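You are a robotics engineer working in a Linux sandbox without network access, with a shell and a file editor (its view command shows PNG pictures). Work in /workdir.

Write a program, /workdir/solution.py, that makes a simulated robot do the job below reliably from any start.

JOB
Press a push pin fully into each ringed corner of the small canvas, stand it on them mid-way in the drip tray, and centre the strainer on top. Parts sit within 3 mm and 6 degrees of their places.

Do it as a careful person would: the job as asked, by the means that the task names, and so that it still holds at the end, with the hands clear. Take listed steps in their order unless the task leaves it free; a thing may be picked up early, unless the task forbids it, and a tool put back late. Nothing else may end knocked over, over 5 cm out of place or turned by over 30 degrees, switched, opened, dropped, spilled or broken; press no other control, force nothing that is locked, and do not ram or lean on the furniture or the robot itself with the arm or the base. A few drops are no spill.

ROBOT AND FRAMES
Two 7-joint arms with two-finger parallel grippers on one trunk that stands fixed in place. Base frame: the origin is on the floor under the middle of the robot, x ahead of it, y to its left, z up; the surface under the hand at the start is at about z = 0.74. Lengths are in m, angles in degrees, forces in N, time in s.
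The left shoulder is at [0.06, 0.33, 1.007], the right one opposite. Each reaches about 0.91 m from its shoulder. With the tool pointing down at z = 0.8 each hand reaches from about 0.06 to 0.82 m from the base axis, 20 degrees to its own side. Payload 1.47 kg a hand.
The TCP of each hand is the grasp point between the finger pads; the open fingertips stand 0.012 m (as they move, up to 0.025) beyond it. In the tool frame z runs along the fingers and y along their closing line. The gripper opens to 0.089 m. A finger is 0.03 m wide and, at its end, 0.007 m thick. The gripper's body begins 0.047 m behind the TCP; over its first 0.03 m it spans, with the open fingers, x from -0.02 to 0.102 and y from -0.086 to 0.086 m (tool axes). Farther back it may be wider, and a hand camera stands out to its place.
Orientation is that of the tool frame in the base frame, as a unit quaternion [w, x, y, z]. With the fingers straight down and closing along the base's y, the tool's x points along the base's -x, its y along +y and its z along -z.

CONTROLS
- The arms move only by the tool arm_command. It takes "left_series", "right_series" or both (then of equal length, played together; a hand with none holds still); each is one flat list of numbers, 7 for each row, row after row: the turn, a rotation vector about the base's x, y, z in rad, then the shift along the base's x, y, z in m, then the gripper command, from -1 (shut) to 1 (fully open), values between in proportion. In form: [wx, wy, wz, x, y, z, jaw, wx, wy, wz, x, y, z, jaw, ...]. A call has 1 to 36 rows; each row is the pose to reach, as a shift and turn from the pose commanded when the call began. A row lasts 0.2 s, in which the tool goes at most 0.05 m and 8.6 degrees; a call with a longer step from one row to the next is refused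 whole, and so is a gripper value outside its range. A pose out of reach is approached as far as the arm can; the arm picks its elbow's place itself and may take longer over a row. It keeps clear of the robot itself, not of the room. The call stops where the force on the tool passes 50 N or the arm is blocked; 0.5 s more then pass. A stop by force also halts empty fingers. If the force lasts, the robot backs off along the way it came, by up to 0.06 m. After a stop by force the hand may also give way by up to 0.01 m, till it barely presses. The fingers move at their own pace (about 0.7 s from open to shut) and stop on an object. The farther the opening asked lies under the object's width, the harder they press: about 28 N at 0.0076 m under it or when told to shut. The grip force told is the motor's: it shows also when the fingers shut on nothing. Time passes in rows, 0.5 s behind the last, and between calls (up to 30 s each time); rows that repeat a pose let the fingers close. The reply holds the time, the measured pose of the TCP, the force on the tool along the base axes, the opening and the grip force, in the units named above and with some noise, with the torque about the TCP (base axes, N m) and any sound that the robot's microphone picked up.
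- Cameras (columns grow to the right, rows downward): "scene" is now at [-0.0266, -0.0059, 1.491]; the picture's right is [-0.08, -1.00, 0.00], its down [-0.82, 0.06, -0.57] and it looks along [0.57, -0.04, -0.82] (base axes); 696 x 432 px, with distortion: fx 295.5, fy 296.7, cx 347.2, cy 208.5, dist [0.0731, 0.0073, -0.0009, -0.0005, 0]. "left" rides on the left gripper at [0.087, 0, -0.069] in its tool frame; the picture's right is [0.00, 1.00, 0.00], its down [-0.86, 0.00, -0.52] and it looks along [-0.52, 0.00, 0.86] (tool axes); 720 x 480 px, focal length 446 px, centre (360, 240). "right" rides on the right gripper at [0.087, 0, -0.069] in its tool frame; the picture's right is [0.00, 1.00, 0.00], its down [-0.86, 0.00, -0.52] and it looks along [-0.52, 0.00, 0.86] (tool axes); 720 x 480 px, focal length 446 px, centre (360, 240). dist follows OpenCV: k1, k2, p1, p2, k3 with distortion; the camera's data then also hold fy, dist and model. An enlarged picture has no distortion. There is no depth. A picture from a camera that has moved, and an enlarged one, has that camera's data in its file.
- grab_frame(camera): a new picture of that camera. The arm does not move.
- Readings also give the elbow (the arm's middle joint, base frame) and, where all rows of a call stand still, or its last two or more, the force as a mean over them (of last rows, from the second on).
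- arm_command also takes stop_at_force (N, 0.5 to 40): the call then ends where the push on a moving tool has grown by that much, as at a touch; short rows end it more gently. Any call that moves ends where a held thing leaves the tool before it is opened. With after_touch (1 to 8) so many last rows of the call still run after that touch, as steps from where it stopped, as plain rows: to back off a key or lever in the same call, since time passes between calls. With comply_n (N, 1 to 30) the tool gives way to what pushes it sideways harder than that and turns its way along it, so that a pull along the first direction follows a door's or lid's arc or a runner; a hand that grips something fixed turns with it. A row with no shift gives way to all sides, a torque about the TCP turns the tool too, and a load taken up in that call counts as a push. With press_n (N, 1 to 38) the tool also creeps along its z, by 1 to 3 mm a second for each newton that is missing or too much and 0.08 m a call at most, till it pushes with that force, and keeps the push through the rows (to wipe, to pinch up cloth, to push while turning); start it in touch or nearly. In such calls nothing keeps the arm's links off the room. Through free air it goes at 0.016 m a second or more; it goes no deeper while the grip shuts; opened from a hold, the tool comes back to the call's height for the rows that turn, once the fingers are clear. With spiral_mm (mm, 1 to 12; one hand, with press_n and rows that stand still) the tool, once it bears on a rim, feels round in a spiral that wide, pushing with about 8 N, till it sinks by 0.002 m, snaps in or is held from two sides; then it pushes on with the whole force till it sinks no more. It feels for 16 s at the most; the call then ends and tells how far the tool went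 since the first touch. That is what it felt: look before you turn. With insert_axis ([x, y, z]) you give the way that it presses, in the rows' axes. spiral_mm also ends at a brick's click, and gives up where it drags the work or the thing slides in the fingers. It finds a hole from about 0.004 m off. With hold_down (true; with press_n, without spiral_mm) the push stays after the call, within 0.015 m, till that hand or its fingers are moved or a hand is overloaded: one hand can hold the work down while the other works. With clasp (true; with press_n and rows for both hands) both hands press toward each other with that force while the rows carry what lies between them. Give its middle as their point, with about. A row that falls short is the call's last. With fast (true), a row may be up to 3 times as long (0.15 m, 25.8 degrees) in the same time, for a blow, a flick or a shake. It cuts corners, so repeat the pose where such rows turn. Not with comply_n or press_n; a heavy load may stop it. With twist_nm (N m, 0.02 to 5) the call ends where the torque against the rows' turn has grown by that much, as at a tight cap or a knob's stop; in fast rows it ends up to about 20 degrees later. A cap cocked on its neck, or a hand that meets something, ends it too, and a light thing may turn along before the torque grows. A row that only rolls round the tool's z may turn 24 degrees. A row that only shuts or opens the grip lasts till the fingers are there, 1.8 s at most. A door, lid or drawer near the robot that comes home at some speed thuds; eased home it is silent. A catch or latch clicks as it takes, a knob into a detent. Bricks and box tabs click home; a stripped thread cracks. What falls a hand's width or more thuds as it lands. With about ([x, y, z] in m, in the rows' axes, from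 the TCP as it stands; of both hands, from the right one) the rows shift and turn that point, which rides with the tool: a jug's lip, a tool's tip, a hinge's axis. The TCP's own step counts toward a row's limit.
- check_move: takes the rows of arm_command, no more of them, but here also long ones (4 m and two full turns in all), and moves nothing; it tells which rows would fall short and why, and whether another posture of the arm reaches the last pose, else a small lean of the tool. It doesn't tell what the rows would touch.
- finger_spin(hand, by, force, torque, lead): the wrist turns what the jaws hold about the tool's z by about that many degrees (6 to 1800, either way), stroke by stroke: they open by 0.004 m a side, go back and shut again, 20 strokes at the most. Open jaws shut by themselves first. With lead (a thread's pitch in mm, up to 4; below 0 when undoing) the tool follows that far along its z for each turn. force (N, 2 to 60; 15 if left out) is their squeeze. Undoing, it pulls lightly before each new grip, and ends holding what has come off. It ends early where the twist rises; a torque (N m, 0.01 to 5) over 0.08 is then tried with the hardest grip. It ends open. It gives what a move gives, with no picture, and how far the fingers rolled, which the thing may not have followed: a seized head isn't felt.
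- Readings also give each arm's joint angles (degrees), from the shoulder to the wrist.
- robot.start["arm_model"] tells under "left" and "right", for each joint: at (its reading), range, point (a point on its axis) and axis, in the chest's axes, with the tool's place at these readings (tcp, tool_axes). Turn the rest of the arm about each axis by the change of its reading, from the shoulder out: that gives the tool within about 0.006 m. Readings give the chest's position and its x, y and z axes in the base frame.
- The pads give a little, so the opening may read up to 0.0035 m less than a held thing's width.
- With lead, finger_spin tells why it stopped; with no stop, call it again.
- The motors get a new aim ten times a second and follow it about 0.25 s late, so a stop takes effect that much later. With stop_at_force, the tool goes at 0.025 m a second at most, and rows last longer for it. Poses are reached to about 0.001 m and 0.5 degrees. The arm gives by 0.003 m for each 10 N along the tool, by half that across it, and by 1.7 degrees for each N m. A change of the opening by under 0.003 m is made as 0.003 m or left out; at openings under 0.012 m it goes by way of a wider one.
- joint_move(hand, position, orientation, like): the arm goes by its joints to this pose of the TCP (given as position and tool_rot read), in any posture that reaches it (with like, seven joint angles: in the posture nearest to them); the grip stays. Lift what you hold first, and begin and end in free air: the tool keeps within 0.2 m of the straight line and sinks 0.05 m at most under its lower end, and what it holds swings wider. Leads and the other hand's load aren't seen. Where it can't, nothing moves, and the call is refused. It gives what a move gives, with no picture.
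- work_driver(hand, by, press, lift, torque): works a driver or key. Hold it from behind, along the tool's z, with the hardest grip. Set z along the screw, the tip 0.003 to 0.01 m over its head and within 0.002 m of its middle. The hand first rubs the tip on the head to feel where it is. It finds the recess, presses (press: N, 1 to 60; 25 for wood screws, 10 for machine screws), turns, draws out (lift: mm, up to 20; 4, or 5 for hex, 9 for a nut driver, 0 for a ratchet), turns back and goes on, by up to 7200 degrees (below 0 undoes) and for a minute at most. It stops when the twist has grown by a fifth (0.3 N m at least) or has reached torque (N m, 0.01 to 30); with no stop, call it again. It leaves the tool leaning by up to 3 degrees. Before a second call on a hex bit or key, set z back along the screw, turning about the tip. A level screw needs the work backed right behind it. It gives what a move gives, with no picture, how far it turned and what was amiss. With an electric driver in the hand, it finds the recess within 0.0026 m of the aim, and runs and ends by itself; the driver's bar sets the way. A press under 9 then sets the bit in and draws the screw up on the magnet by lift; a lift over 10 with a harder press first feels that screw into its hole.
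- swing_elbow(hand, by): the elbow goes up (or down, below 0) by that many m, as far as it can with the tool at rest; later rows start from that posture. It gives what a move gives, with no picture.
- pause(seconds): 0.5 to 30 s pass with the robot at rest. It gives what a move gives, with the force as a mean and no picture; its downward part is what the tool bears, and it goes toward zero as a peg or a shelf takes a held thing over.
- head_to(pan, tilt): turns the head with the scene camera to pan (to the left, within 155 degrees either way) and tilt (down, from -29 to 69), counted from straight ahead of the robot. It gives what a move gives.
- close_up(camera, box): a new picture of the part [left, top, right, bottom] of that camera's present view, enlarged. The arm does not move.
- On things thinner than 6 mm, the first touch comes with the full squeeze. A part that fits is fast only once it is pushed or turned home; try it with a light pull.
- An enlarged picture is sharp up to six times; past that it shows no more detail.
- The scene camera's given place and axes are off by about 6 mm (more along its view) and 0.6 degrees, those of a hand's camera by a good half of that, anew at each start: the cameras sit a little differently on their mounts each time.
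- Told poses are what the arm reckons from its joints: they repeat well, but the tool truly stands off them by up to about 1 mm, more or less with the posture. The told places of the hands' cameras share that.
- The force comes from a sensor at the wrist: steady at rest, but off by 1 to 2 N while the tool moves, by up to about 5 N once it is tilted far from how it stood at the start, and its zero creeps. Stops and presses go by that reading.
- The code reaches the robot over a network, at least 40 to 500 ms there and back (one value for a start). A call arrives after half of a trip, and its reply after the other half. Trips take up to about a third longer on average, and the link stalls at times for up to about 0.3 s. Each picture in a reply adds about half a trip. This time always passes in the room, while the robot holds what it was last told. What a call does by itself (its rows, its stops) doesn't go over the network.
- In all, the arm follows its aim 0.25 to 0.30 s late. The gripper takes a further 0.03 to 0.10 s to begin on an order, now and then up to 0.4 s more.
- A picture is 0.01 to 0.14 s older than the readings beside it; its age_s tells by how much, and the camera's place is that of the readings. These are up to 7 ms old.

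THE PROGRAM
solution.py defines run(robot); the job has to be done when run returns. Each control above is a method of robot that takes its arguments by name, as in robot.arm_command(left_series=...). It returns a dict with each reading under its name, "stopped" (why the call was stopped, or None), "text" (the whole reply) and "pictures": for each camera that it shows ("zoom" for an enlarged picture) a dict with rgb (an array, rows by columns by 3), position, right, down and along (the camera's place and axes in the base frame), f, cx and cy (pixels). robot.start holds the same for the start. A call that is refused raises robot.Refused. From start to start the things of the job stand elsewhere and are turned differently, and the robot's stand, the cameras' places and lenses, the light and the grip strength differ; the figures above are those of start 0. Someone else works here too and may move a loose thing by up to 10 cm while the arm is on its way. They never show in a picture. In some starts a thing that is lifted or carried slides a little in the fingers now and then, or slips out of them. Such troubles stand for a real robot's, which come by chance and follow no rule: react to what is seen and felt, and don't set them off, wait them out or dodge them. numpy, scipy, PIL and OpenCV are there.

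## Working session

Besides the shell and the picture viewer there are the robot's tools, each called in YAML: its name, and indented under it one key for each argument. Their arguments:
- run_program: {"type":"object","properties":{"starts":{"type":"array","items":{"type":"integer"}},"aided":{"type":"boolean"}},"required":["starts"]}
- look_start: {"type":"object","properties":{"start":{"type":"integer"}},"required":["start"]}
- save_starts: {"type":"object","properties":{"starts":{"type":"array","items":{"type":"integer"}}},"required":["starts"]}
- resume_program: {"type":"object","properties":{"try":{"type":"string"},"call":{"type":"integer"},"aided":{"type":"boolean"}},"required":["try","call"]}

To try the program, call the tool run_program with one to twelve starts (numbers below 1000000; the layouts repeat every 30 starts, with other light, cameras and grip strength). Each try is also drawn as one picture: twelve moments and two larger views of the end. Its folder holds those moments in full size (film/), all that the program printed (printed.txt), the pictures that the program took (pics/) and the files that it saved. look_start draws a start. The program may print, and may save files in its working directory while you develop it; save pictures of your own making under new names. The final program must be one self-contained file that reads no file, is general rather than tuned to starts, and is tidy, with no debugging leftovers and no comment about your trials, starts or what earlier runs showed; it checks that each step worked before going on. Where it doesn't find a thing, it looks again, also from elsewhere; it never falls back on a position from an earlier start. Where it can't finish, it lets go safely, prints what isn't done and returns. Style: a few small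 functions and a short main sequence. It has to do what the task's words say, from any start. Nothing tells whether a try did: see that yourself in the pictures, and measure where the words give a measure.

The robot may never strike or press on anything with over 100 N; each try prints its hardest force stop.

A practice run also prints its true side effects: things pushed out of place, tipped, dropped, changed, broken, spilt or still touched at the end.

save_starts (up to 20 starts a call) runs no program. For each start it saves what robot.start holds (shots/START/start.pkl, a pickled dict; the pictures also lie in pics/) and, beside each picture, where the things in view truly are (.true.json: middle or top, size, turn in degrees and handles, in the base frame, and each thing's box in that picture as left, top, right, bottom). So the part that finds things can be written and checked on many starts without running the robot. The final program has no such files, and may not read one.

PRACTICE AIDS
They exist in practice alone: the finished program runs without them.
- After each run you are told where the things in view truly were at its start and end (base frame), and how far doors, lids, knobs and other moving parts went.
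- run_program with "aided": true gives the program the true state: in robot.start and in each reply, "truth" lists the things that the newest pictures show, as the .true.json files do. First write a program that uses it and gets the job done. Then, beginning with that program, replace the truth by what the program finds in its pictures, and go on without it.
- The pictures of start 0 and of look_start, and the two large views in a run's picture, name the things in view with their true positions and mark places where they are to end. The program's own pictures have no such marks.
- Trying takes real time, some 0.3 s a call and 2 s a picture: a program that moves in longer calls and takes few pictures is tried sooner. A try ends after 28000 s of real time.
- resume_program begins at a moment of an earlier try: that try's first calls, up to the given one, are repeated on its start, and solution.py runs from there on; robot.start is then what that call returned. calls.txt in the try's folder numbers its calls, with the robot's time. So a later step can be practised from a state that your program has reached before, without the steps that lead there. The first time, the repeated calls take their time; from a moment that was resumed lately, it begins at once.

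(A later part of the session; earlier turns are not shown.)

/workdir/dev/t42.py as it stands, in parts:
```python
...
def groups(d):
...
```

```bash
cd /workdir; cat src/60_pins.py
```

```text
# ---------------------------------------------------------------- the pins

def inspect_pin(worker, place):
    """The loose pins at about this place, the nearest first."""
    hand, room = by_nearness(place)[0], worker.room
    worker.take_over(hand)
    target = at_height(place, room.floor(place) + 0.008)
    views = [worker.view_from_above(hand, target, 0.22, zoom=4)]
    if room.gap(target) < 0.04:
        room.refresh(worker.look(hand))
        note("refresh", room.tray, room.canvas, room.cork, things(worker, "tray"), things(worker, "white canvas"), things(worker, "cork"))
    for stances in ([(off, lean) for off in (0, 25, -25, 50, -50, 75, -75, 100, -100) for lean in (0, 62, 10)],
                    [(off, lean) for lean in (60, 5, 50) for off in (60, -60, 35, -35, 90, -90)]):
        if len(Silhouette(views[0], target).outline) < 30:
            break
        views.append(worker.view(hand, target, 0.22, stances, zoom=4))
        pins = sorted(find_pins(views, target), key=lambda pin: np.linalg.norm(pin.middle - target))
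        pins = [laid_flat(pin, room.floor(pin.middle)) for pin in pins if not room.is_seated(pin.middle, 0.01)]
        if pins:
            return pins
    return []


def laid_flat(pin, floor):
    """A pin that seems to lie on the floor, put right onto it."""
    if abs(pin.axis[2]) > 0.14 or abs(pin.middle[2] - floor - PIN_RADIUS) > 0.0035:
        return pin
    return Pin.around(at_height(pin.middle, floor + 0.0072), unit(level(heading(pin.axis)) + 0.03 * UP))


def choose_grasp(worker, pin, neighbours, skip=0):
    """The best grasp and hand for a pin, if any, after skipping so many unlike ones that were tried before."""
    options = []
    for holds in (square_holds, oblique_holds):
        checked = set()
        for grasp in pin_grasps(worker.room, pin, neighbours, holds):
            key = grasp.part, grasp.axes.tobytes()
            if key not in checked and len(checked) < 80:
                checked.add(key)
                hands = [hand for hand in HANDS if worker.can_work(hand, grasp.place, grasp.axes)]
                if hands:
                    options.append((grasp, min(hands, key=lambda hand: stretch(hand, grasp.place, grasp.axes))))
                    if len(options) % (skip + 1) == 0:
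                        break
        if len(options) > skip and options[skip][0].merit > 10:
            break
    return sorted(options, key=lambda option: -option[0].merit)[skip] if len(options) > skip else (None, None)


def choose_rolling(worker, pin, neighbours):
    """The best (hand, place, axes, stroke) for rolling a pin away from what it lies against, or None."""
    ways = ((hand, *way) for way in rolling_ways(worker.room, pin, neighbours)[:60] for hand in by_nearness(way[0]))
    return next((way for way in ways if worker.can_work(*way[:3])), None)


def pick_pin(worker, hand, grasp, pin):
    """Takes the pin up; returns its pose in the tool frame."""
    held, back = pin.in_tool(grasp.place, grasp.axes), -grasp.axes[:, 2]
    worker.take_over(hand)
    worker.grip(hand, grasp.opening)
    worker.travel(hand, grasp.place + APPROACH * back, grasp.axes)
    worker.go(hand, grasp.place + 0.035 * back, grasp.axes)
    seen = [Silhouette(worker.look(hand, pin.middle, 4), pin.middle)]
    again = refine_pin(seen, pin, np.eye(3)[:2], UP[None])
    if support(seen, again) < 0.3 or np.linalg.norm(again.middle - pin.middle) > 0.005 or angle(again.axis, pin.axis) > 8:
        worker.go(hand, grasp.place + APPROACH * back)
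        raise Trouble("a pin is no longer where it was")
    place = grasp.place + again.middle - pin.middle
    worker.go(hand, place + 0.02 * back, grasp.axes)
    worker.settle(hand, place + 0.02 * back, grasp.axes)
    short = worker.feel(hand, place)
    if short > 0.0025:
        worker.go(hand, place + APPROACH * back, grasp.axes)
        raise Trouble("the fingers met something on their way to a pin")
    worker.settle(hand, place + (short + 0.0005) * back * (short > 0), grasp.axes)
    worker.grip(hand, 0.0)
    check_holding(worker, hand)
    worker.load[hand] = Load(partial(lay_pin_down, worker, hand, held))
    worker.go(hand, place + 0.015 * UP, grasp.axes, speed=0.04)
    worker.go(hand, place + 0.015 * UP + (APPROACH - 0.01) * back, grasp.axes)
    check_holding(worker, hand)
    return held


def check_holding(worker, hand):
    if worker.width(hand) < 0.008:
        raise Trouble(f"the {hand} hand holds no pin")


def lay_pin_down(worker, hand, held):
    """Lays the pin down in a free part of the tray; returns where."""
    room = worker.room
    spots = room.tray.world(grid((-0.06, 0.06), (-0.06, 0.06), (0, 0), step=0.015))
    spots[:, 2] = TABLE + TRAY_FLOOR + PIN_RADIUS
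    free = np.minimum(room.gap(spots, [Pin.around(place, UP) for place in room.loose]), 0.045)
    near = np.linalg.norm(spots - SHOULDER[hand], axis=1)
    rise = np.clip(np.degrees(np.arctan2(held.axis[2], abs(held.axis[0]))), -30, 30) * -np.sign(held.axis[0] or 1)
    for spot in spots[np.argsort(0.1 * near - free)]:
        for off in (0, 30, -30, 60, -60, 90, -90):
            axes = pointing(bearing(hand, spot) + off, -rise * (abs(held.axis[0]) > 0.5 or abs(held.axis[2]) > 0.5))
            place = spot - axes @ held.middle
            if worker.can_work(hand, place + 0.002 * UP, axes):
                worker.take_over(hand)
                worker.travel(hand, place - APPROACH * axes[:, 2], axes)
                worker.go(hand, place + 0.018 * UP, axes)
                worker.feel(hand, place - 0.002 * UP, 3.0, speed=0.015)
                worker.shift(hand, 0.0007 * UP)
                worker.let_go(hand, worker.width(hand) + 0.012)
                worker.shift(hand, -APPROACH * axes[:, 2])
                return spot
    raise Trouble("there is no place to lay a pin down")


def taking_pose(pin, giver_axes, held):
    """The pose in which the other hand holds this pin by its head."""
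    y = giver_axes[:, 1] * (1 if held.axis[2] > -0.7 else -1)
    axes = frame(pin.axis, np.cross(y, pin.axis))
    return pin.at(-max(overhang(held) + 0.0025, 0.0085) - TIP), axes


def pin_meeting(worker, giver, held):
    """The poses of the giver and of the taker for handing this pin over."""
    slant = np.degrees(np.arctan2(held.axis[0], held.axis[2]))
    half = turn([0, 1, 0], slant / 2)
    for place, meeting in meetings(giver, worker.room.tray.place, (0.85, 0.89, 0.94, 1.0)):
        axes = meeting @ frame(half[:, 2], -np.sign(slant) * half[:, 0]).T
        poses = {giver: (place - axes @ held.middle, axes)}
        poses[other(giver)] = taking_pose(held.in_world(*poses[giver]), axes, held)
        if all(worker.is_free(hand, p - back * tool[:, 2], tool)
               for hand, (p, tool) in poses.items() for back in (0, APPROACH)):
            return poses
    raise Trouble("the hands can't meet")


def measure_held(worker, hand, held, watchers=()):
    """The pin's pose in this hand, as its camera and those of the watchers see it."""
    check_holding(worker, hand)
    place, axes = worker.pose(hand)
    pin = Pin(held.root * [1, 0, 1], unit(held.axis * [1, 0, 1])).in_world(place, axes)
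    views = [worker.look(camera, pin.middle, 3) for camera in (hand, *watchers)]
    fits = [match_held(views, pin, axes[:, 1])]
    if fits[0][1] < 0.45:
        fits.append(match_held(views, fits[0][0], axes[:, 1]))
    pin, match = max(fits, key=lambda fit: fit[1])
    note("held", hand, pin.in_tool(place, axes), round(match, 2), pins=[pin], worker=worker)
    if match < 0.36:
        raise Trouble("the pin in the hand is not to be seen")
    return pin.in_tool(place, axes)


def hand_over_pin(worker, giver, held):
    """Passes a pin to the other hand, which takes it by its head; returns its pose there."""
    taker = other(giver)
    poses = pin_meeting(worker, giver, held)
    worker.travel(giver, *poses[giver])
    check_holding(worker, giver)
    worker.grip(taker, 0.026)
    worker.travel(taker, *back_off(poses[taker]))
    held = measure_held(worker, giver, held, [taker])
    if overhang(held) > 0.013:
        raise Trouble("the pin's head doesn't stand out of the fingers")
    pin = held.in_world(*worker.pose(giver))
    pose = taking_pose(pin, worker.pose(giver)[1], held)
    worker.go(taker, *back_off(pose, 0.02))
    worker.settle(taker, *back_off(pose, 0.02))
    if worker.feel(taker, pose[0]) > 0.002 or not 0.0115 < worker.grip(taker, 0.0) < 0.016:
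        worker.grip(taker, 0.026)
        worker.go(taker, *back_off(pose))
        raise Trouble("the other hand missed the pin's head")
    held = pin.in_tool(*worker.pose(taker))
    worker.load[taker] = Load(partial(lay_pin_down, worker, taker, held))
    worker.let_go(giver, 0.03)
    worker.go(giver, *back_off(worker.pose(giver)))
    return held


def press(worker, hand, aim, axes, force):
    """Presses straight down to `aim` till it snaps or the force is reached, and eases off; tells whether it gave.

    The arm gives outward under the load, so it goes in steps, each of which also steers back.
    """
    arm = at_height(aim - SHOULDER[hand], 0)
    inward = -0.25 * PRESS_STEP * arm / (arm @ arm)
    rest, touch, firm = worker.force(hand)[2], None, False
    for _ in range(60):
        height, push = worker.pose(hand)[0][2], worker.force(hand)[2] - rest
        touch = touch or (height if push > 1.5 else None)
        firm = push > 9.5 and height > max(touch - 0.0007, aim[2] + NEEDLE - 0.003)
        _TR.append((round(1e3 * (height - aim[2]), 1), round(push, 1)))
        if firm or height < aim[2] - 0.002 or push > force or "heard: snap" in worker.told["text"]:
            break
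        worker.play({hand: [(at_height(aim, height - PRESS_STEP) + inward * (push > 1.5), axes, 0.0)] * 2})
    note("press", "snap" in worker.told["text"], " ".join(f"{a}/{b}" for a, b in _TR)); _TR.clear()
    for _ in range(12):
        if worker.force(hand)[2] - rest < 2.5:
            break
        worker.play({hand: [(at_height(aim, worker.pose(hand)[0][2] + 2 * PRESS_STEP) - 2 * inward, axes, 0.0)]})
    return touch is not None and not firm


def upright_pose(worker, hand, ring, held):
    """A pose in which the held pin sits in this ring."""
    for off in (0, 20, -20, 45, -45, 70, -70, 100, -100):
        axes = pointing(bearing(hand, ring) + off)
        axes = swing(axes @ held.axis, -UP) @ axes
        if worker.can_work(hand, ring + HOVER * UP - axes @ held.root, axes, 0.035):
            return ring - axes @ held.root, axes
    raise Trouble("a ring is out of reach")


def find_ring_below(worker, hand, number, held):
    """Brings the held pin over this ring; returns the ring's exact place."""
    room = worker.room
    for _ in range(3):
        ring = ring_places(room.canvas)[number]
        place, axes = upright_pose(worker, hand, ring, held)
        worker.travel(hand, *back_off((place + HOVER * UP, axes), 0.035))
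        worker.go(hand, place + HOVER * UP, axes)
        check_holding(worker, hand)
        found = find_ring(worker.look(hand, ring, 4), ring, 0.004)
        if found is not None:
            return found
        worker.shift(hand, 0.035 * UP)
        room.canvas = same_way_round(worker.locate(CANVAS, room.canvas.place, other(hand)), room.canvas)
        worker.take_over(hand)
    raise Trouble("a ring is not to be seen")


def insert_pin(worker, hand, number, held):
    """Presses the held pin into this ring and lets go of it."""
    worker.take_over(hand)
    for aside in (0, 0.002, -0.002):
        ring = find_ring_below(worker, hand, number, held)
        held = measure_held(worker, hand, held)
        if held.axis[2] < 0.85 or held.root[2] < TIP + 0.002:
            raise Trouble("the pin sits badly in the fingers")
        place, axes = upright_pose(worker, hand, ring, held)
        place = place + aside * at_height(axes[:, 0], 0)
        worker.go(hand, place + (NEEDLE + 0.003) * UP, axes, speed=0.05)
        worker.settle(hand, place + (NEEDLE + 0.003) * UP, axes)
        if press(worker, hand, place, axes, 28):
            worker.let_go(hand, 0.026)
            worker.go(hand, place + 0.02 * UP, axes)
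            return press_home(worker, hand, ring, pointing(heading(axes[:, 0])))
        worker.go(hand, place + (HOVER + 0.035) * UP, axes)
    raise Trouble("the needle did not find its hole")


def press_home(worker, hand, ring, axes):
    """Feels with shut fingertips whether the pin is fully in, and presses it home if it isn't."""
    def standing_out():
        height = worker.feel(hand, home - 0.0045 * UP, 3.0, speed=0.012) - 0.0045
        note("top", 1e3 * height, 1e3 * (worker.pose(hand)[0] - home))
        worker.go(hand, home + 0.013 * UP, axes)
        return height

    home = ring + (PIN_LENGTH + TIP) * UP
    worker.go(hand, home + 0.013 * UP, axes)
    worker.grip(hand, 0.0)
    height = standing_out()
    if height > 0.001:
        press(worker, hand, home, axes, 34)
        worker.go(hand, home + 0.013 * UP, axes)
        height = standing_out()
    worker.go(hand, home + 0.04 * UP, axes)
    if not -0.0035 < height < 0.0017:
        raise Trouble("a pin did not go fully in")


def fit_pin(worker, pin, neighbours, skip):
    """Takes a pin to an empty ring, or, if it is hard to take, to a better place."""
    room = worker.room
    grasp, hand = choose_grasp(worker, pin, neighbours, skip)
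    rolling = (not grasp or grasp.merit < 5 and not skip) and choose_rolling(worker, pin, neighbours)
    if rolling:
        note("roll", pin, *rolling[:2], rolling[3])
        drag(worker, *rolling)
        room.loose.insert(0, pin.middle + rolling[-1] / 2)
        return
    if not grasp:
        raise Trouble("the fingers can't get at a pin")
    note("grasp", hand, grasp.part, round(grasp.merit, 1), pin, len(neighbours), worker=worker)
    held = pick_pin(worker, hand, grasp, pin)
    if grasp.part == "body":
        room.loose.insert(0, lay_pin_down(worker, hand, held))
        return
    if grasp.part == "collar":
        hand, held = other(hand), hand_over_pin(worker, hand, held)
    number = min(set(range(4)) - room.filled)
    insert_pin(worker, hand, number, held)
    room.filled.add(number)


def press_in_pins(worker):
    """Fills the empty rings, with the pins that lie most freely and were tried least often first."""
    def freedom(place):
        return room.gap(place, [Pin.around(near, UP) for near in places if near is not place])

    room = worker.room
    places = loose_places(room, survey(worker, thorough=bool(room.tried)))
    room.loose = sorted(places, key=lambda place: (room.tries(place), -freedom(place)))
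    note("loose", np.round(room.loose, 3).tolist())
    for _ in range(16):
        if room.loose and len(room.filled) < 4:
            place = room.loose.pop(0)
            room.tried.append(place)
            pins = inspect_pin(worker, place)
            if pins:
                fit_pin(worker, pins[0], pins[1:], (room.tries(place) - 1) % 3)
    if len(room.filled) < 4:
        raise Trouble(f"only {len(room.filled)} of the four pins are in")
```

```bash
cd /workdir; cat src/70_canvas.py
```

```text
# ---------------------------------------------------------------- turning the canvas over
# The canvas's own frame lies in the middle of its back, with z along the pins and x from the bar
# that the first hand lifts it by toward the edge that the second hand takes.

BAR, BAR_DEPTH, BAR_OPENING, EDGE_DEPTH, CREEP = CANVAS_HALF - OPENING_HALF, 0.011, 0.042, 0.019, 0.006
CANVAS_POINTS = np.vstack([grid((-CANVAS_HALF, CANVAS_HALF), (-CANVAS_HALF, CANVAS_HALF), (-CANVAS_THICK, 0), step=0.038),
                           RING_OFFSET * CORNERS + PIN_LENGTH * UP])
HEEL = np.array([-RING_OFFSET - PIN_PARTS[2][2], 0, PIN_LENGTH])


def bar_hold(sign, lean):
    axes = turn(level(0), lean) @ frame(-UP, [0, sign, 0])
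    return np.array([BAR / 2 - CANVAS_HALF, -TIP * axes[1, 2], -BAR_DEPTH - (pad_outline() @ axes[2]).min()]), axes


def edge_hold(sign):
    return np.array([CANVAS_HALF + TIP - EDGE_DEPTH, 0, -CANVAS_THICK / 2]), frame([-1, 0, 0], [0, sign, 0])


def holding(canvas, hold):
    """The tool's pose for a hold on a canvas with this pose."""
    return canvas[0] + canvas[1] @ hold[0], canvas[1] @ hold[1]


def lifting_pose(canvas, spin, grip):
    return holding((canvas.place, canvas.turned(spin).axes), bar_hold(*grip))


def canvas_load(hold, put_down):
    return Load(put_down, (CANVAS_POINTS - hold[0]) @ hold[1])


def tipped(front, pitch):
    """The pose of a canvas that stood with its front on this spot and is tipped up on the side of the spot's x."""
    flat = front.axes * [1, -1, -1]
    axes = turn(flat[:, 1], pitch) @ flat
    return front.world(-CANVAS_THICK * UP) + (flat - axes) @ HEEL, axes


def lowering(front, pitch, sign, slack=0.006):
    """The path on which the lower finger lets the raised edge of the canvas down, the upper one `slack` above it."""
    axes = holding(tipped(front, pitch), edge_hold(sign))[1]
    below = np.sign(edge_hold(sign)[1][2, 1])
    path = []
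    for done in np.linspace(0, 1, 20)[1:]:
        lowered = done * (pitch + 0.7)
        depth = EDGE_DEPTH - 0.005 * done
        opening = (CANVAS_THICK + slack + depth * np.sin(np.radians(lowered))) / np.cos(np.radians(lowered))
        origin, tilted = tipped(front, pitch - lowered)
        pad = [0, below * opening / 2, tip_at(opening) - depth]
        path.append((origin + CANVAS_HALF * tilted[:, 0] - axes @ pad, axes, opening))
    return path


def can_lower(worker, hand, front, pitch, sign):
    path = lowering(front, pitch, sign)
    place, axes, opening = path[-1]
    points = place + hand_points(opening) @ axes.T
    tips, body = np.split(points[:, 2] - worker.room.floor(points), [len(finger_points(opening))])
    return (worker.room.gap(points).min() > 0.004 and tips.min() > -0.0015 and body.min() > 0.002
            and all(worker.reaches(hand, *back_off((place, axes), back)) for back in (0, 0.075))
            and worker.is_free(hand, path[0][0] + 0.05 * UP, axes))


def lowering_ways(worker, spot, creep, hands=HANDS[::-1], signs=(1, -1)):
    """Yields (hand, front, pitch, sign) for the ways to stand the canvas on this spot, the flattest first.

    On its way down the canvas creeps away from the hand, so it starts that much nearer.
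    """
    for pitch in range(37, 58, 2):
        for hand in hands:
            for front in map(spot.turned, range(0, 360, 90)):
                ways = [(hand, replace(front, place=front.world([creep, 0, 0])), pitch, sign) for sign in signs]
                yield from (way for way in ways if can_lower(worker, *way))


def ways_into_tray(worker, *choices):
    tray = worker.room.tray
    return lowering_ways(worker, Spot(at_height(tray.place, FRONT), tray.yaw), CREEP, *choices)


def standing_holds(worker):
    """The (hand, sign) of the holds on an edge with which the canvas can be stood in the tray, the best first."""
    return list(dict.fromkeys((hand, sign) for hand, _, _, sign in ways_into_tray(worker)))


def canvas_meeting(worker, holds, giver):
    """The canvas's pose for passing from hand to hand, well inside the table and off the strainer; or None."""
    room = worker.room
    over = room.tray.place - 0.15 * level(heading(room.tray.place))
    off = at_height(over - room.strainer.place, 0)
    for place, meeting in meetings(giver, over + unit(off) * max(0, 0.19 - np.linalg.norm(off)), (0.88, 0.92, 0.97)):
        canvas = place, meeting @ frame([-1, 0, -1], [1, 0, -1])
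        if room.gap(place + CANVAS_POINTS @ canvas[1].T).min() > 0.02 and all(
                worker.is_free(hand, *back_off(holding(canvas, hold), back))
                for hand, hold in holds.items() for back in (0, APPROACH)):
            return canvas
    return None


def lifting_ways(worker, hand, canvas):
    """The (spin, grip) with which this hand can take a bar: untried ones first, then upright ones that turn least."""
    ways = []
    for spin, sign in product(range(0, 360, 90), (1, -1)):
        for lean in (0, 22, -22):
            place, axes = lifting_pose(canvas, spin, (sign, lean))
            fingers = place + finger_points(BAR_OPENING) @ axes.T
            outer = fingers[outside_box(canvas.local(fingers), CANVAS_HALF) > 0]
            if worker.room.gap(outer).min() > 0.002 and worker.can_work(hand, place, axes, 2 * APPROACH):
                turning = abs(wrap(canvas.yaw + spin + 90 * SIDE[hand])) - 90 * sign * SIDE[hand]
                ways.append((worker.room.tries(place), abs(lean), turning, spin, (sign, lean)))
    return [way[3:] for way in sorted(ways)]


def plan_turning(worker):
    """The giver, the bar it lifts by (as a turn of the canvas's frame), both grips and the meeting; or None."""
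    canvas = worker.room.canvas
    with worker.room.without("canvas"):
        for taker, sign in standing_holds(worker):
            giver = other(taker)
            for spin, grip in lifting_ways(worker, giver, canvas):
                meeting = canvas_meeting(worker, {giver: bar_hold(*grip), taker: edge_hold(sign)}, giver)
                if meeting:
                    return giver, spin, grip, sign, meeting
    return None


def lift_canvas(worker, hand, spin, grip):
    """Takes the canvas up by one of its bars."""
    room = worker.room
    pose = lifting_pose(room.canvas, spin, grip)
    room.tried.append(pose[0])
    worker.grip(hand, BAR_OPENING)
    worker.travel(hand, *back_off(pose, 2 * APPROACH))
    seen = ANY_BACK.find([worker.look(hand)], room.canvas.place, 0.015)
    if not seen:
        raise Trouble("the canvas is no longer where it was")
    note("canvas", room.canvas, seen, things(worker, "white canvas"))
    pose = lifting_pose(same_way_round(seen, room.canvas), spin, grip)
    worker.go(hand, *back_off(pose, 0.04))
    if worker.feel(hand, pose[0]):
        worker.shift(hand, 0.003 * UP)
    worker.grip(hand, 0.0)
    check_grip(worker, hand, BAR, "canvas")
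    room.canvas, worker.load[hand] = None, canvas_load(bar_hold(*grip), partial(put_back, worker, hand, pose, BAR_OPENING))
    worker.shift(hand, 0.01 * UP, speed=0.03)
    worker.shift(hand, 0.06 * UP)


def fetch_canvas(worker):
    """Lays the canvas back where it was first."""
    room = worker.room
    canvas, home = room.canvas, same_way_round(room.home, room.canvas)
    with room.without("canvas"):
        fitting = {hand: lifting_ways(worker, hand, home) for hand in by_nearness(canvas.place)}
        ways = [(hand, way) for hand in fitting for way in lifting_ways(worker, hand, canvas) if way in fitting[hand]]
        if not ways or room.gap(home.world(CANVAS_POINTS)).min() < 0:
            raise Trouble("the canvas can't be taken from where it lies")
    hand, way = ways[0]
    note("fetch", hand, way)
    lift_canvas(worker, hand, *way)
    put_back(worker, hand, lifting_pose(home, *way), BAR_OPENING)
    room.canvas = worker.locate(ANY_BACK, home.place, hand)
    worker.park(hand)


def hand_over_canvas(worker, giver, hold, sign, meeting):
    """Passes the canvas to the other hand, which takes the opposite edge between its pads."""
    taker = other(giver)
    worker.travel(giver, *holding(meeting, hold))
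    worker.grip(taker, 0.05)
    pose = holding(meeting, edge_hold(sign))
    worker.travel(taker, *back_off(pose))
    check_grip(worker, giver, BAR, "canvas")
    peek(worker, taker)
    worker.go(taker, *back_off(pose, 0.03))
    if worker.feel(taker, pose[0], 3.0) > 0.003:
        raise Trouble("the other hand missed the canvas's edge")
    take_edge(worker, taker, sign)
    worker.let_go(giver, 0.045)
    worker.go(giver, *back_off(worker.pose(giver)))


def take_edge(worker, hand, sign):
    worker.grip(hand, 0.0)
    check_grip(worker, hand, CANVAS_THICK, "canvas")
    worker.load[hand] = canvas_load(edge_hold(sign), partial(stand_canvas, worker, hand, sign))


def turn_canvas_over(worker):
    """Leaves the canvas, front up, in one hand; returns that hand and the sign of its hold."""
    plan = plan_turning(worker)
    if not plan:
        fetch_canvas(worker)
        plan = plan_turning(worker)
    if not plan:
        raise Trouble("the hands find no way to turn the canvas over")
    giver, spin, grip, sign, meeting = plan
    note("plan", giver, spin, grip, meeting[0], meeting[1][:, 0].round(2))
    lift_canvas(worker, giver, spin, grip)
    hand_over_canvas(worker, giver, bar_hold(*grip), sign, meeting)
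    return other(giver), sign


def pluck_canvas(worker):
    """The same for a canvas that stands on an edge: it is taken by the upper one."""
    room = worker.room
    hand = by_nearness(room.edge.place)[0]
    top = worker.locate(CANVAS_TOP, room.edge.place, hand, 0.26)
    view, pins = worker.look(hand), grid((-RING_OFFSET, RING_OFFSET), (0.014, 0.024), (-0.01, -0.01), step=0.124)
    top = max(top, top.turned(180), key=lambda spot: np.nansum(greenness(view.sample(view.rgb, spot.world(pins)[None]))))
    note("top", top, top.normal, things(worker, "white canvas"))
    axes = frame(np.cross(UP, top.axes[:, 0]), top.normal)
    canvas = top.place + axes @ [-CANVAS_HALF, 0, CANVAS_THICK / 2], axes
    worker.park_both()
    for hand, sign in standing_holds(worker):
        pose = holding(canvas, edge_hold(sign))
        if worker.can_work(hand, *pose, 2 * APPROACH):
            worker.grip(hand, 0.05)
            worker.travel(hand, *back_off(pose, 2 * APPROACH))
            worker.go(hand, *back_off(pose, 0.03))
            worker.feel(hand, pose[0], 3.0)
            take_edge(worker, hand, sign)
            worker.shift(hand, 0.05 * UP, speed=0.06)
            return hand, sign
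    raise Trouble("the canvas's edge is out of reach")


def scoop_canvas(worker):
    """The same for a canvas that stands on its pins: it is tipped up by an edge and taken."""
    room = worker.room
    front = room.front = worker.locate(ANY_FRONT, room.front.place, by_nearness(room.front.place)[0], 0.26)
    note("front", front, things(worker, "white canvas"))
    worker.park_both()
    with room.without("front"):
        usable = standing_holds(worker)
        ways = [way for way in lowering_ways(worker, front, 0) if (way[0], way[-1]) in usable]
    if not ways:
        raise Trouble("the fingers can't get under the canvas")
    hand, front, pitch, sign = min(ways, key=lambda way: room.tries(way[1].world([CANVAS_HALF, 0, 0])))
    room.tried.append(front.world([CANVAS_HALF, 0, 0]))
    note("scoop", hand, front, pitch, sign)
    nipping = [lowering(front, pitch, sign, slack)[-1] for slack in (0.006, 0.006, 0.003, 0.0)]
    place, axes, opening = nipping[0]
    before = place + 0.006 * front.axes[:, 0], axes
    worker.grip(hand, opening)
    worker.travel(hand, *back_off(before, 0.075))
    worker.go(hand, *back_off(before, 0.04))
    rising = lowering(front, pitch, sign, -0.002)[::-1]
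    if worker.feel(hand, before[0], 3.0) > 0.003 or worker.play({hand: nipping + rising}):
        raise Trouble("the fingers missed the canvas's edge")
    note("risen", worker.force(hand), worker.width(hand), things(worker, "white canvas"))
    worker.go(hand, *holding(tipped(front, pitch), edge_hold(sign)), speed=0.03)
    take_edge(worker, hand, sign)
    room.front = None
    worker.shift(hand, 0.05 * UP, speed=0.06)
    return hand, sign


def stand_canvas(worker, hand, sign):
    """Sets the far pins down in the tray and lets the near edge down after them."""
    room = worker.room
    worker.take_over(hand)
    way = next(ways_into_tray(worker, [hand], [sign]), None)
    if not way:
        raise Trouble("the hand finds no way to stand the canvas in the tray")
    note("lower", *way)
    place, axes = holding(tipped(*way[1:3]), edge_hold(sign))
    worker.travel(hand, place + 0.05 * UP, axes)
    check_grip(worker, hand, CANVAS_THICK, "canvas")
    peek(worker, hand)
    worker.go(hand, place + 0.025 * UP, axes, speed=0.06)
    worker.feel(hand, place - 0.004 * UP, 2.5, speed=0.012)
    note("touch", 1e3 * (worker.pose(hand)[0] - place), worker.force(hand), things(worker, "white canvas"))
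    worker.play({hand: lowering(*way[1:])})
    worker.load[hand] = Load()
    worker.go(hand, *back_off(worker.pose(hand), 0.075), speed=0.05)
    room.front = Spot(at_height(room.tray.place, FRONT), room.tray.yaw)
    worker.park(hand)
```

```bash
cd /workdir; for s in 52 53; do echo == $s; grep -E "survey|standing|nudge|drag|press|TROUBLE|STOP|strainer|heard" runs/049_start$s/log.txt | cut -c1-230; done; cat dev/lib.py | head -40
```

```text
== 52
[12 21s r46] survey Spot([381.1 -24.6],75.2) None None Spot([601.8  98.3],0.0) Spot([642.4 -70.2],0.0) Spot([381.6 144.9],-0.1) Spot([588.1 281.2],8.9) 4
[40 80s r113] survey Spot([382.7 -24.4],75.4) None None Spot([604.8 102. ],0.2) Spot([647.2 -69.6],0.0) Spot([385.  148.9],-0.1) Spot([590.2 284.6],9.0) 4
[96 166s r180] press False 12.4/0.0 10.9/-0.1 9.9/-0.1 8.3/1.6 7.6/2.6 7.2/3.9 6.3/6.1 6.0/8.3 5.1/10.9 4.7/11.8 4.1/13.2 3.7/14.9 2.7/16.1 1.0/14.8 0.7/16.1 -1.1/16.3 -3.3/17.3
[119 193s r198] press True 13.4/0.0 11.2/0.0 9.9/0.0 8.1/0.0 7.2/0.0 5.2/-0.2 3.9/0.0 3.1/2.7 3.1/3.6 2.9/7.3 2.9/8.9 2.8/12.1 2.7/13.5 2.7/15.1 0.4/14.0
[181 276s r267] press True 12.2/0.0 10.2/-0.1 9.3/-0.1 7.9/2.4 7.5/3.2 6.8/5.0 6.3/4.9 6.2/8.5 5.4/9.6 4.9/11.9 4.5/13.2 4.1/14.2 3.3/16.2 1.9/16.3 0.2/16.4 -1.3/16.7 -1.7/18.9 -5.3/13.5
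[266 385s r350] press False 11.6/0.0 10.4/0.3 8.4/0.6 7.5/1.4 7.0/2.9 6.7/2.9 5.8/5.6 5.5/6.8 4.8/9.3 4.5/10.3 4.2/11.4 3.4/14.4 3.2/15.2 1.6/16.5 0.3/15.5 -0.9/16.3 -2.2/16.6
[291 413s r368] press True 12.9/0.0 11.7/0.0 9.6/-0.5 8.6/-0.1 6.8/-0.6 5.5/-0.5 3.3/-0.1 2.9/0.2 2.7/3.3 2.6/4.9 2.4/6.6 2.3/9.9 2.3/11.4 2.2/14.4 2.1/16.1 -0.5/12.6
[354 492s r428] press False 12.4/0.0 11.0/0.3 9.1/0.0 8.2/0.1 6.5/0.9 6.4/3.5 6.0/4.3 5.5/5.8 5.0/7.5 5.2/8.5 4.0/11.1 3.6/12.5 3.2/13.9 2.8/15.3 2.3/16.5 0.3/16.7 -1.7/16.5 -2.3/16.3
[380 522s r448] press True 12.5/0.0 11.6/0.0 10.3/-0.1 8.1/-0.1 7.1/0.0 5.3/0.0 4.1/-0.1 3.7/2.6 3.5/4.8 3.4/6.9 3.2/8.0 3.0/11.3 3.1/12.4 3.0/15.4 2.9/16.8 2.7/17.8 -1.1/14.8
[400 549s r472] survey Spot([387.9 -24. ],75.9,z753.7,t0.5) None None Spot([603.9  98.8],0.8) Spot([647.  -70.1],0.0) Spot([384.7 149. ],-0.0) Spot([588.3 284.3],9.0) 4
[430 606s r525] standing Spot([608.7  98.6],-0.1) Spot([604.3  98.6],0.7) [] []
[430 606s r525] nudge 2 [-4.4704 -0.0063] 0.0 [0. 0. 0. 0.]
[440 622s r535] standing Spot([604.9  98.6],0.4) Spot([604.6  99.1],0.7) [] []
[442 623s r537] standing Spot([604.6  98.3],0.4) Spot([604.4  98.8],0.7) [] []
[442 623s r537] strainer on top None []
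[446 630s r540] strainer Spot([647.  -70.1],0.0) Spot([646.8 -71.4],0.0) 0.9 []
[457 643s r547] STOP stopped (right hand): the held thing left the tool; the commanded pose is now the measured one
[457 643s r547] TROUBLE the right arm was held up on its way (stopped (right hand): the held thing left the tool; the commanded pose is now the measured one)
[469 658s r562] survey None Spot([604.8  98.1],0.4,z783.0,t0.6) None Spot([604.2  98.9],0.8) Spot([635.7 -62. ],0.0) Spot([384.7 149. ],0.0) Spot([586.3 284.1],9.0) 4
[472 668s r567] standing Spot([604.5  98.5],0.4) Spot([604.3  99.1],0.8) [] []
[474 670s r568] standing Spot([604.6  98.3],0.5) Spot([604.4  98.9],0.8) [] []
[474 670s r568] strainer on top None []
[478 677s r572] strainer Spot([635.7 -62. ],0.0) Spot([635.4 -63. ],0.0) 0.8333333333333334 []
[492 695s r583] strainer touch [-0.1982 -0.0221  0.4   ] [ 0.3 -0.3  0.6]
[498 705s r588] standing Spot([604.3  98.5],0.3) Spot([604.2  99.3],0.8) [] []
[498 705s r588] strainer on top Spot([604.3  99.7],0.0) []
== 53
[12 20s r43] survey Spot([467.6 -47.3],82.1) None None Spot([703.9  58.2],-0.0) Spot([ 842.5 -125.7],0.0) Spot([480.  103.1],-0.2) Spot([630.  234.7],0.8) 4
[40 84s r113] survey Spot([467.4 -45.9],82.0) None None Spot([705.4  53.6],-0.1) Spot([ 843.3 -124.3],0.0) Spot([484.2  96.8],0.4) Spot([628.  229.9],0.7) 4
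[89 166s r184] press True 12.0/0.0 11.2/-0.1 10.1/0.2 8.1/0.1 7.4/2.5 7.1/3.2 6.6/4.8 6.1/5.8 5.8/7.1 4.7/10.6 4.4/12.1 4.1/13.3 3.7/14.9 3.4/14.9 2.9/17.0 -0.8/13.2
[171 282s r275] press True 12.2/0.0 10.1/0.0 9.4/0.6 8.7/3.1 8.0/4.7 7.9/4.6 7.4/7.2 7.1/9.3 6.4/9.9 5.9/12.4 5.4/14.6 4.7/16.9 2.1/13.1
[203 320s r303] press False 12.9/0.0 11.9/-0.1 9.7/-0.2 8.7/-0.2 6.4/-0.5 5.5/0.0 4.3/-0.2 2.3/0.0 1.4/-0.3 0.8/2.1 0.7/5.5 0.6/6.9 0.4/10.2 0.4/11.7 0.3/13.3 -1.0/14.7 -1.1/17.1 -1.2/19.0 -1.3/22.5 -1.5/24.8 -1.6/28.8 -1.6/29.7 -
[284 433s r396] press True 12.0/0.0 10.8/0.0 9.5/-0.2 8.4/1.3 7.5/2.1 7.1/4.7 6.8/5.6 6.5/7.4 5.9/9.2 5.3/9.3 4.8/12.2 4.3/14.6 4.0/16.0 3.4/16.5 3.2/17.8 -0.5/14.9
[344 517s r463] press True 12.3/0.0 11.1/0.0 9.5/0.8 8.8/2.6 8.1/3.9 7.7/5.2 7.3/6.2 7.1/7.6 6.8/8.0 5.9/10.2 5.8/11.1 5.3/14.0 4.8/15.0 4.7/16.6 4.5/16.9 3.9/18.1 0.2/15.5
[366 544s r485] survey Spot([472.6 -42.8],82.7,z756.0,t0.2) None None Spot([709.1  46.2],2.1) Spot([ 843.3 -124.7],0.0) Spot([487.8  96.7],0.0) Spot([630.  230.2],0.8) 4
[396 604s r536] standing Spot([705.2  45.8],2.2) Spot([708.5  46.5],2.0) [] []
[396 604s r536] nudge 0 [3.3669 0.5958] -0.0 [0. 0. 0. 0.]
[406 619s r544] standing Spot([708.1  46.2],2.0) Spot([708.7  46.8],2.0) [] []
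[408 620s r546] standing Spot([708.3  46. ],2.0) Spot([708.8  46.5],2.0) [] []
[408 620s r546] strainer on top None []
[412 628s r551] strainer Spot([ 843.3 -124.7],0.0) Spot([ 842.9 -124.2],0.0) 1.0 []
[425 645s r561] strainer touch [0.1981 0.1349 0.2635] [0.  0.2 0.2]
[431 653s r566] standing Spot([708.2  46.2],2.0) Spot([708.7  46.7],2.0) [] []
[431 653s r566] strainer on top Spot([708.7  46.9],0.0) []
import glob,pickle,json
for _f in sorted(glob.glob('/workdir/src/*.py')): exec(compile(open(_f).read(),_f,'exec'))
np.set_printoptions(precision=4,suppress=True,linewidth=170)
def start(s): return pickle.load(open(f'/workdir/shots/{s}/start.pkl','rb'))
def loadpic(f):
    p=json.load(open(f[:-4]+'.json')); p={k:np.array(v) if isinstance(v,list) else v for k,v in p.items()}
    p['rgb']=cv2.imread(f)[...,::-1].copy(); return p
def data(run):
    meta,T=pickle.load(open(f'/workdir/runs/{run}/data.pkl','rb'))
    for k,(h,p,at) in meta.items(): p['rgb']=cv2.imdecode(p['rgb'],1)
    return meta,T
def mont(ims,cols,sc=.5,out='/workdir/dev/m.png',names=None):
    o=[]
    for k,i in enumerate(ims):
        i=np.nan_to_num(i)
        if i.ndim==2: i=np.dstack([i]*3)
        i=cv2.resize(np.clip(i,0,255).astype(np.uint8),None,fx=sc,fy=sc,interpolation=cv2.INTER_AREA)
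        if names: cv2.putText(i,str(names[k]),(3,14),0,.45,(255,0,0),1)
        o.append(i)
    H=max(i.shape[0] for i in o);W=max(i.shape[1] for i in o)
    o=[np.pad(i,((0,H-i.shape[0]),(0,W-i.shape[1]),(0,0))) for i in o]
    while len(o)%cols:o.append(o[0]*0)
    cv2.imwrite(out,np.vstack([np.hstack(o[i:i+cols]) for i in range(0,len(o),cols)])[...,::-1])
```

```bash
cd /workdir; cut -c1-250 runs/049_start53/log.txt | head -60; ls runs/049_start53; cat runs/049_start53/printed.txt
```

```text
[12 20s r43] survey Spot([467.6 -47.3],82.1) None None Spot([703.9  58.2],-0.0) Spot([ 842.5 -125.7],0.0) Spot([480.  103.1],-0.2) Spot([630.  234.7],0.8) 4
[31 70s r89] checkpoint ready
[40 84s r113] survey Spot([467.4 -45.9],82.0) None None Spot([705.4  53.6],-0.1) Spot([ 843.3 -124.3],0.0) Spot([484.2  96.8],0.4) Spot([628.  229.9],0.7) 4
[40 84s r114] loose [[0.502, -0.175, 0.75], [0.618, -0.085, 0.75], [0.41, 0.163, 0.75], [0.427, 0.17, 0.75]]
[45 97s r125] grasp right collar 15.8 Pin([ 493.9 -168.1  747.5],[-0.77  0.64  0.03]) 0
[60 123s r150] held right Pin([-8.3 -0.6 17.8],[ 1.   -0.06 -0.02]) 0.52
[72 143s r167] held left Pin([-1.2  1.  35.7],[-0.02  0.    1.  ]) 0.62
[89 166s r184] press True 12.0/0.0 11.2/-0.1 10.1/0.2 8.1/0.1 7.4/2.5 7.1/3.2 6.6/4.8 6.1/5.8 5.8/7.1 4.7/10.6 4.4/12.1 4.1/13.3 3.7/14.9 3.4/14.9 2.9/17.0 -0.8/13.2
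[97 176s r190] top -0.6466455856608362 [ 0.9195 -0.5593 -0.8   ]
[103 183s r196] refresh Spot([705.5  52.1],-0.1) Spot([468.4 -46. ],81.9) Spot([484.2  96.8],0.4) [] [] []
[105 186s r199] grasp right body 11.9 Pin([626.9 -80.4 747.5],[0.9  0.44 0.03]) 0
[127 215s r223] grasp left collar 15.8 Pin([672.    8.3 751.5],[0.86 0.5  0.03]) 0
[146 244s r245] held left Pin([-8.1 -0.1 18.2],[ 1.   -0.01 -0.03]) 0.61
[157 262s r261] held right Pin([ 1.2 -0.4 32.6],[-0.01 -0.01  1.  ]) 0.62
[171 282s r275] press True 12.2/0.0 10.1/0.0 9.4/0.6 8.7/3.1 8.0/4.7 7.9/4.6 7.4/7.2 7.1/9.3 6.4/9.9 5.9/12.4 5.4/14.6 4.7/16.9 2.1/13.1
[179 292s r281] top 1.220371754379639 [0.3615 0.3194 1.2   ]
[203 320s r303] press False 12.9/0.0 11.9/-0.1 9.7/-0.2 8.7/-0.2 6.4/-0.5 5.5/0.0 4.3/-0.2 2.3/0.0 1.4/-0.3 0.8/2.1 0.7/5.5 0.6/6.9 0.4/10.2 0.4/11.7 0.3/13.3 -1.0/14.7 -1.1/17.1 -1.2/19.0 -1.3/22.5 -1.5/24.8 -1.6/28.8 -1.6/29.7 -1.7/31.9 -1.8/35.8
[212 331s r312] top -0.5814669905464185 [ 0.3615  0.1194 -0.6   ]
[219 341s r321] grasp left body 10.0 Pin([409.7 170.4 747.5],[0.06 1.   0.03]) 1
[238 368s r341] grasp left collar 15.8 Pin([663.4 105.5 751.5],[0.39 0.92 0.03]) 0
[253 389s r360] held left Pin([-7.5 -0.4 18.4],[ 1.   -0.03 -0.01]) 0.61
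[266 409s r377] held right Pin([-1.1  0.5 34.6],[-0.    0.03  1.  ]) 0.65
[284 433s r396] press True 12.0/0.0 10.8/0.0 9.5/-0.2 8.4/1.3 7.5/2.1 7.1/4.7 6.8/5.6 6.5/7.4 5.9/9.2 5.3/9.3 4.8/12.2 4.3/14.6 4.0/16.0 3.4/16.5 3.2/17.8 -0.5/14.9
[293 444s r403] top 0.07011905290242854 [0.5863 0.5406 0.    ]
[300 454s r412] grasp left collar 15.8 Pin([437.1 174.2 747.5],[0.87 0.5  0.03]) 0
[314 474s r428] held left Pin([-7.  -0.3 18.3],[ 1. -0.  0.]) 0.61
[324 491s r442] held right Pin([ 0.3 -0.4 34.6],[ 0.   -0.01  1.  ]) 0.67
[344 517s r463] press True 12.3/0.0 11.1/0.0 9.5/0.8 8.8/2.6 8.1/3.9 7.7/5.2 7.3/6.2 7.1/7.6 6.8/8.0 5.9/10.2 5.8/11.1 5.3/14.0 4.8/15.0 4.7/16.6 4.5/16.9 3.9/18.1 0.2/15.5
[353 528s r470] top -0.11477657876103523 [ 0.3958  0.7639 -0.2   ]
[355 530s r471] checkpoint pins
[366 544s r485] survey Spot([472.6 -42.8],82.7,z756.0,t0.2) None None Spot([709.1  46.2],2.1) Spot([ 843.3 -124.7],0.0) Spot([487.8  96.7],0.0) Spot([630.  230.2],0.8) 4
[367 550s r488] plan left 180 (1, 0) [0.5594 0.0365 0.88  ] [ 0.   -0.71  0.71]
[370 555s r491] canvas Spot([472.6 -42.8],82.7,z756.0,t0.2) Spot([472.4 -42.8],82.6,z755.6,t0.1) []
[379 570s r503] peek ('right',) {'left': (26.0, [-0.5, 0.5, -1.0]), 'right': (49.6, [-0.3, 0.0, 0.1])} []
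[385 580s r513] lower right Spot([703.1  46. ],182.1) 37 1
[388 584s r520] peek ('right',) {'left': (45.2, [-0.5, -0.4, -0.3]), 'right': (16.8, [-0.4, -0.1, -0.9])} []
[390 590s r525] touch [ 0.4515 -0.4006 -1.0334] [-0.2  0.   0.4] []
[396 604s r536] standing Spot([705.2  45.8],2.2) Spot([708.5  46.5],2.0) [] []
[396 604s r536] nudge 0 [3.3669 0.5958] -0.0 [0. 0. 0. 0.]
[406 619s r544] standing Spot([708.1  46.2],2.0) Spot([708.7  46.8],2.0) [] []
[406 619s r544] checkpoint centred
[408 620s r546] standing Spot([708.3  46. ],2.0) Spot([708.8  46.5],2.0) [] []
[408 620s r546] strainer on top None []
[412 628s r551] strainer Spot([ 843.3 -124.7],0.0) Spot([ 842.9 -124.2],0.0) 1.0 []
[422 640s r558] peek ('right',) {'left': (45.2, [-0.5, -0.4, 0.2]), 'right': (11.6, [0.2, -0.4, -0.1])} []
[425 645s r561] strainer touch [0.1981 0.1349 0.2635] [0.  0.2 0.2]
[431 653s r566] standing Spot([708.2  46.2],2.0) Spot([708.7  46.7],2.0) [] []
[431 653s r566] strainer on top Spot([708.7  46.9],0.0) []
[432 656s r567] END
calls.txt
centred.pkl
film
film.png
log.txt
pics
pins.pkl
printed.txt
ready.pkl
solution.py
```

```bash
cd /workdir; for r in runs/045_start* runs/049_start*; do python3 - $r <<'E'
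import re,sys,numpy as np
r=sys.argv[1]
L=open(r+'/log.txt').read().split('\n')
S=[l for l in L if ' survey ' in l]
def tray(l):
    it=re.findall(r'None|Spot\(\[[^\]]*\],[^)]*\)',l)
    def p(x):
        if x=='None': return None
        m=re.match(r'Spot\(\[\s*(\S+)\s+(\S+)\s*\],([-\d.]+)',x); return np.array([float(g) for g in m.groups()])
    return p(it[3]),p(it[0])
T=[tray(l) for l in S[1:]]
st=[l for l in L if ' standing ' in l]
m=re.findall(r'Spot\(\[\s*(\S+)\s+(\S+)\s*\],([-\d.]+)',st[-1])[1] if st else None
print(r[5:],[ (t[0]-T[0][0]).round(1).tolist() for t in T[1:] if t[0] is not None][:3], (np.array(m,float)-T[0][0]).round(1) if m else None)
E
done
```

```text
045_start30 [[-0.6, 0.6, -0.2], [-0.2, 0.6, 0.0], [0.3, 0.3, -0.1]] None
045_start31 [[-0.3, 0.2, 0.0]] [0.4 0.6 0.1]
045_start32 [[3.0, -0.4, -0.1], [1.9, -0.4, -0.1]] [3.2 1.1 0. ]
045_start33 [[-0.1, -0.2, 0.1]] [ 0.1 -0.9  0. ]
045_start34 [[0.6, 1.5, -0.5]] [-1.5  1.9 -0.4]
045_start35 [[0.3, 0.0, -0.1]] [ 0.1  0.2 -0.1]
045_start36 [[0.0, 0.3, -0.1], [0.2, 0.4, -0.1]] [ 0.   0.5 -0.1]
045_start37 [[-0.4, 0.5, 0.0], [0.0, -0.1, 0.1]] [0.5 0.4 0.2]
045_start38 [[-0.1, -0.3, 0.0]] [-0.2 -2.5 -0.1]
045_start39 [[0.3, 0.9, 0.0]] [0.5 0.1 0. ]
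045_start40 [[1.6, 2.5, -0.8]] [ 2.3  2.8 -1. ]
045_start41 [[-2.9, 1.7, 1.0]] [-1.9  1.1  0.9]
049_start42 [[-1.3, 1.1, 0.2], [-1.3, 0.9, 0.1], [-1.2, 0.6, 0.2]] [0.  0.7 0.2]
049_start43 [[0.9, -0.5, -0.1]] [ 2.2 -2.9  0.6]
049_start44 [[0.3, 0.1, 0.0]] [-0.1 -0.6  0. ]
049_start45 [[-0.6, 0.0, -0.1]] [ 1.1 -0.9  0.1]
049_start46 [[-0.4, 0.1, 0.0], [-0.2, 0.1, 0.0]] [0.4 0.4 0. ]
049_start47 [[0.7, -0.8, -0.1], [1.3, -0.5, -0.1], [1.3, -0.4, -0.1]] [ 0.8 -0.7 -0.1]
049_start48 [[0.5, -0.1, -0.0], [0.7, 0.0, -0.0]] [ 0.5 -1.4  0.2]
049_start49 [[0.0, 0.0, 0.0]] [0.7 0.2 0. ]
049_start50 [[0.3, -0.2, 0.0], [0.1, -0.5, 0.1]] [ 0.7 -0.3  0.1]
049_start51 [[-1.0, 0.5, 0.0]] [-1.3 -0.4 -0.3]
049_start52 [[-0.9, -3.2, 0.6], [-0.6, -3.1, 0.6]] [-0.6 -2.7  0.6]
049_start53 [[3.7, -7.4, 2.2]] [ 3.3 -6.9  2.1]
```

```bash
cd /workdir; sed -n 100,130p runs/049_start53/calls.txt | cut -c1-200; ls runs/049_start53/film; ls runs/049_start53/pics | wc -l; cat dev/t44.py
```

```text
100 180.0 s joint_move
101 182.6 s joint_move
102 182.8 s close_up
103 183.2 s grab_frame
104 185.9 s joint_move
105 186.1 s close_up
106 188.4 s arm_command
107 189.7 s joint_move
108 190.9 s arm_command
109 191.1 s close_up
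110 192.3 s arm_command
111 193.3 s arm_command
112 194.3 s arm_command
113 195.2 s arm_command
114 197.0 s arm_command
115 198.4 s arm_command
116 199.6 s arm_command
117 200.9 s arm_command
118 202.7 s joint_move
119 203.9 s arm_command
120 206.1 s arm_command
121 207.1 s arm_command
122 208.5 s arm_command
123 210.1 s arm_command
124 212.4 s joint_move
125 212.6 s close_up
126 215.1 s joint_move
127 215.4 s close_up
128 218.9 s joint_move
129 220.4 s arm_command
130 223.9 s joint_move
00_0s.png
01_33s.png
02_66s.png
03_97s.png
04_128s.png
05_160s.png
06_210s.png
07_262s.png
08_324s.png
09_405s.png
10_530s.png
11_656s.png
134
exec(open('dev/lib.py').read())
import os,sys
def pics_of(run):
    """pictures by call number"""
    calls=[l.split() for l in open(f'runs/{run}/calls.txt') if l[0].isdigit()]
    pc=[int(c[0]) for c in calls if c[3] in('close_up','grab_frame')]
    fs=sorted([f for f in glob.glob(f'runs/{run}/pics/*.png') if not os.path.basename(f).startswith('000')],key=lambda f:int(os.path.basename(f).split('_')[0]))
    return dict(zip(pc,fs))
if __name__=='__main__':
    P=pics_of(sys.argv[1]); print([(k,os.path.basename(v)) for k,v in P.items() if int(sys.argv[2])<=k<=int(sys.argv[3])])
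```

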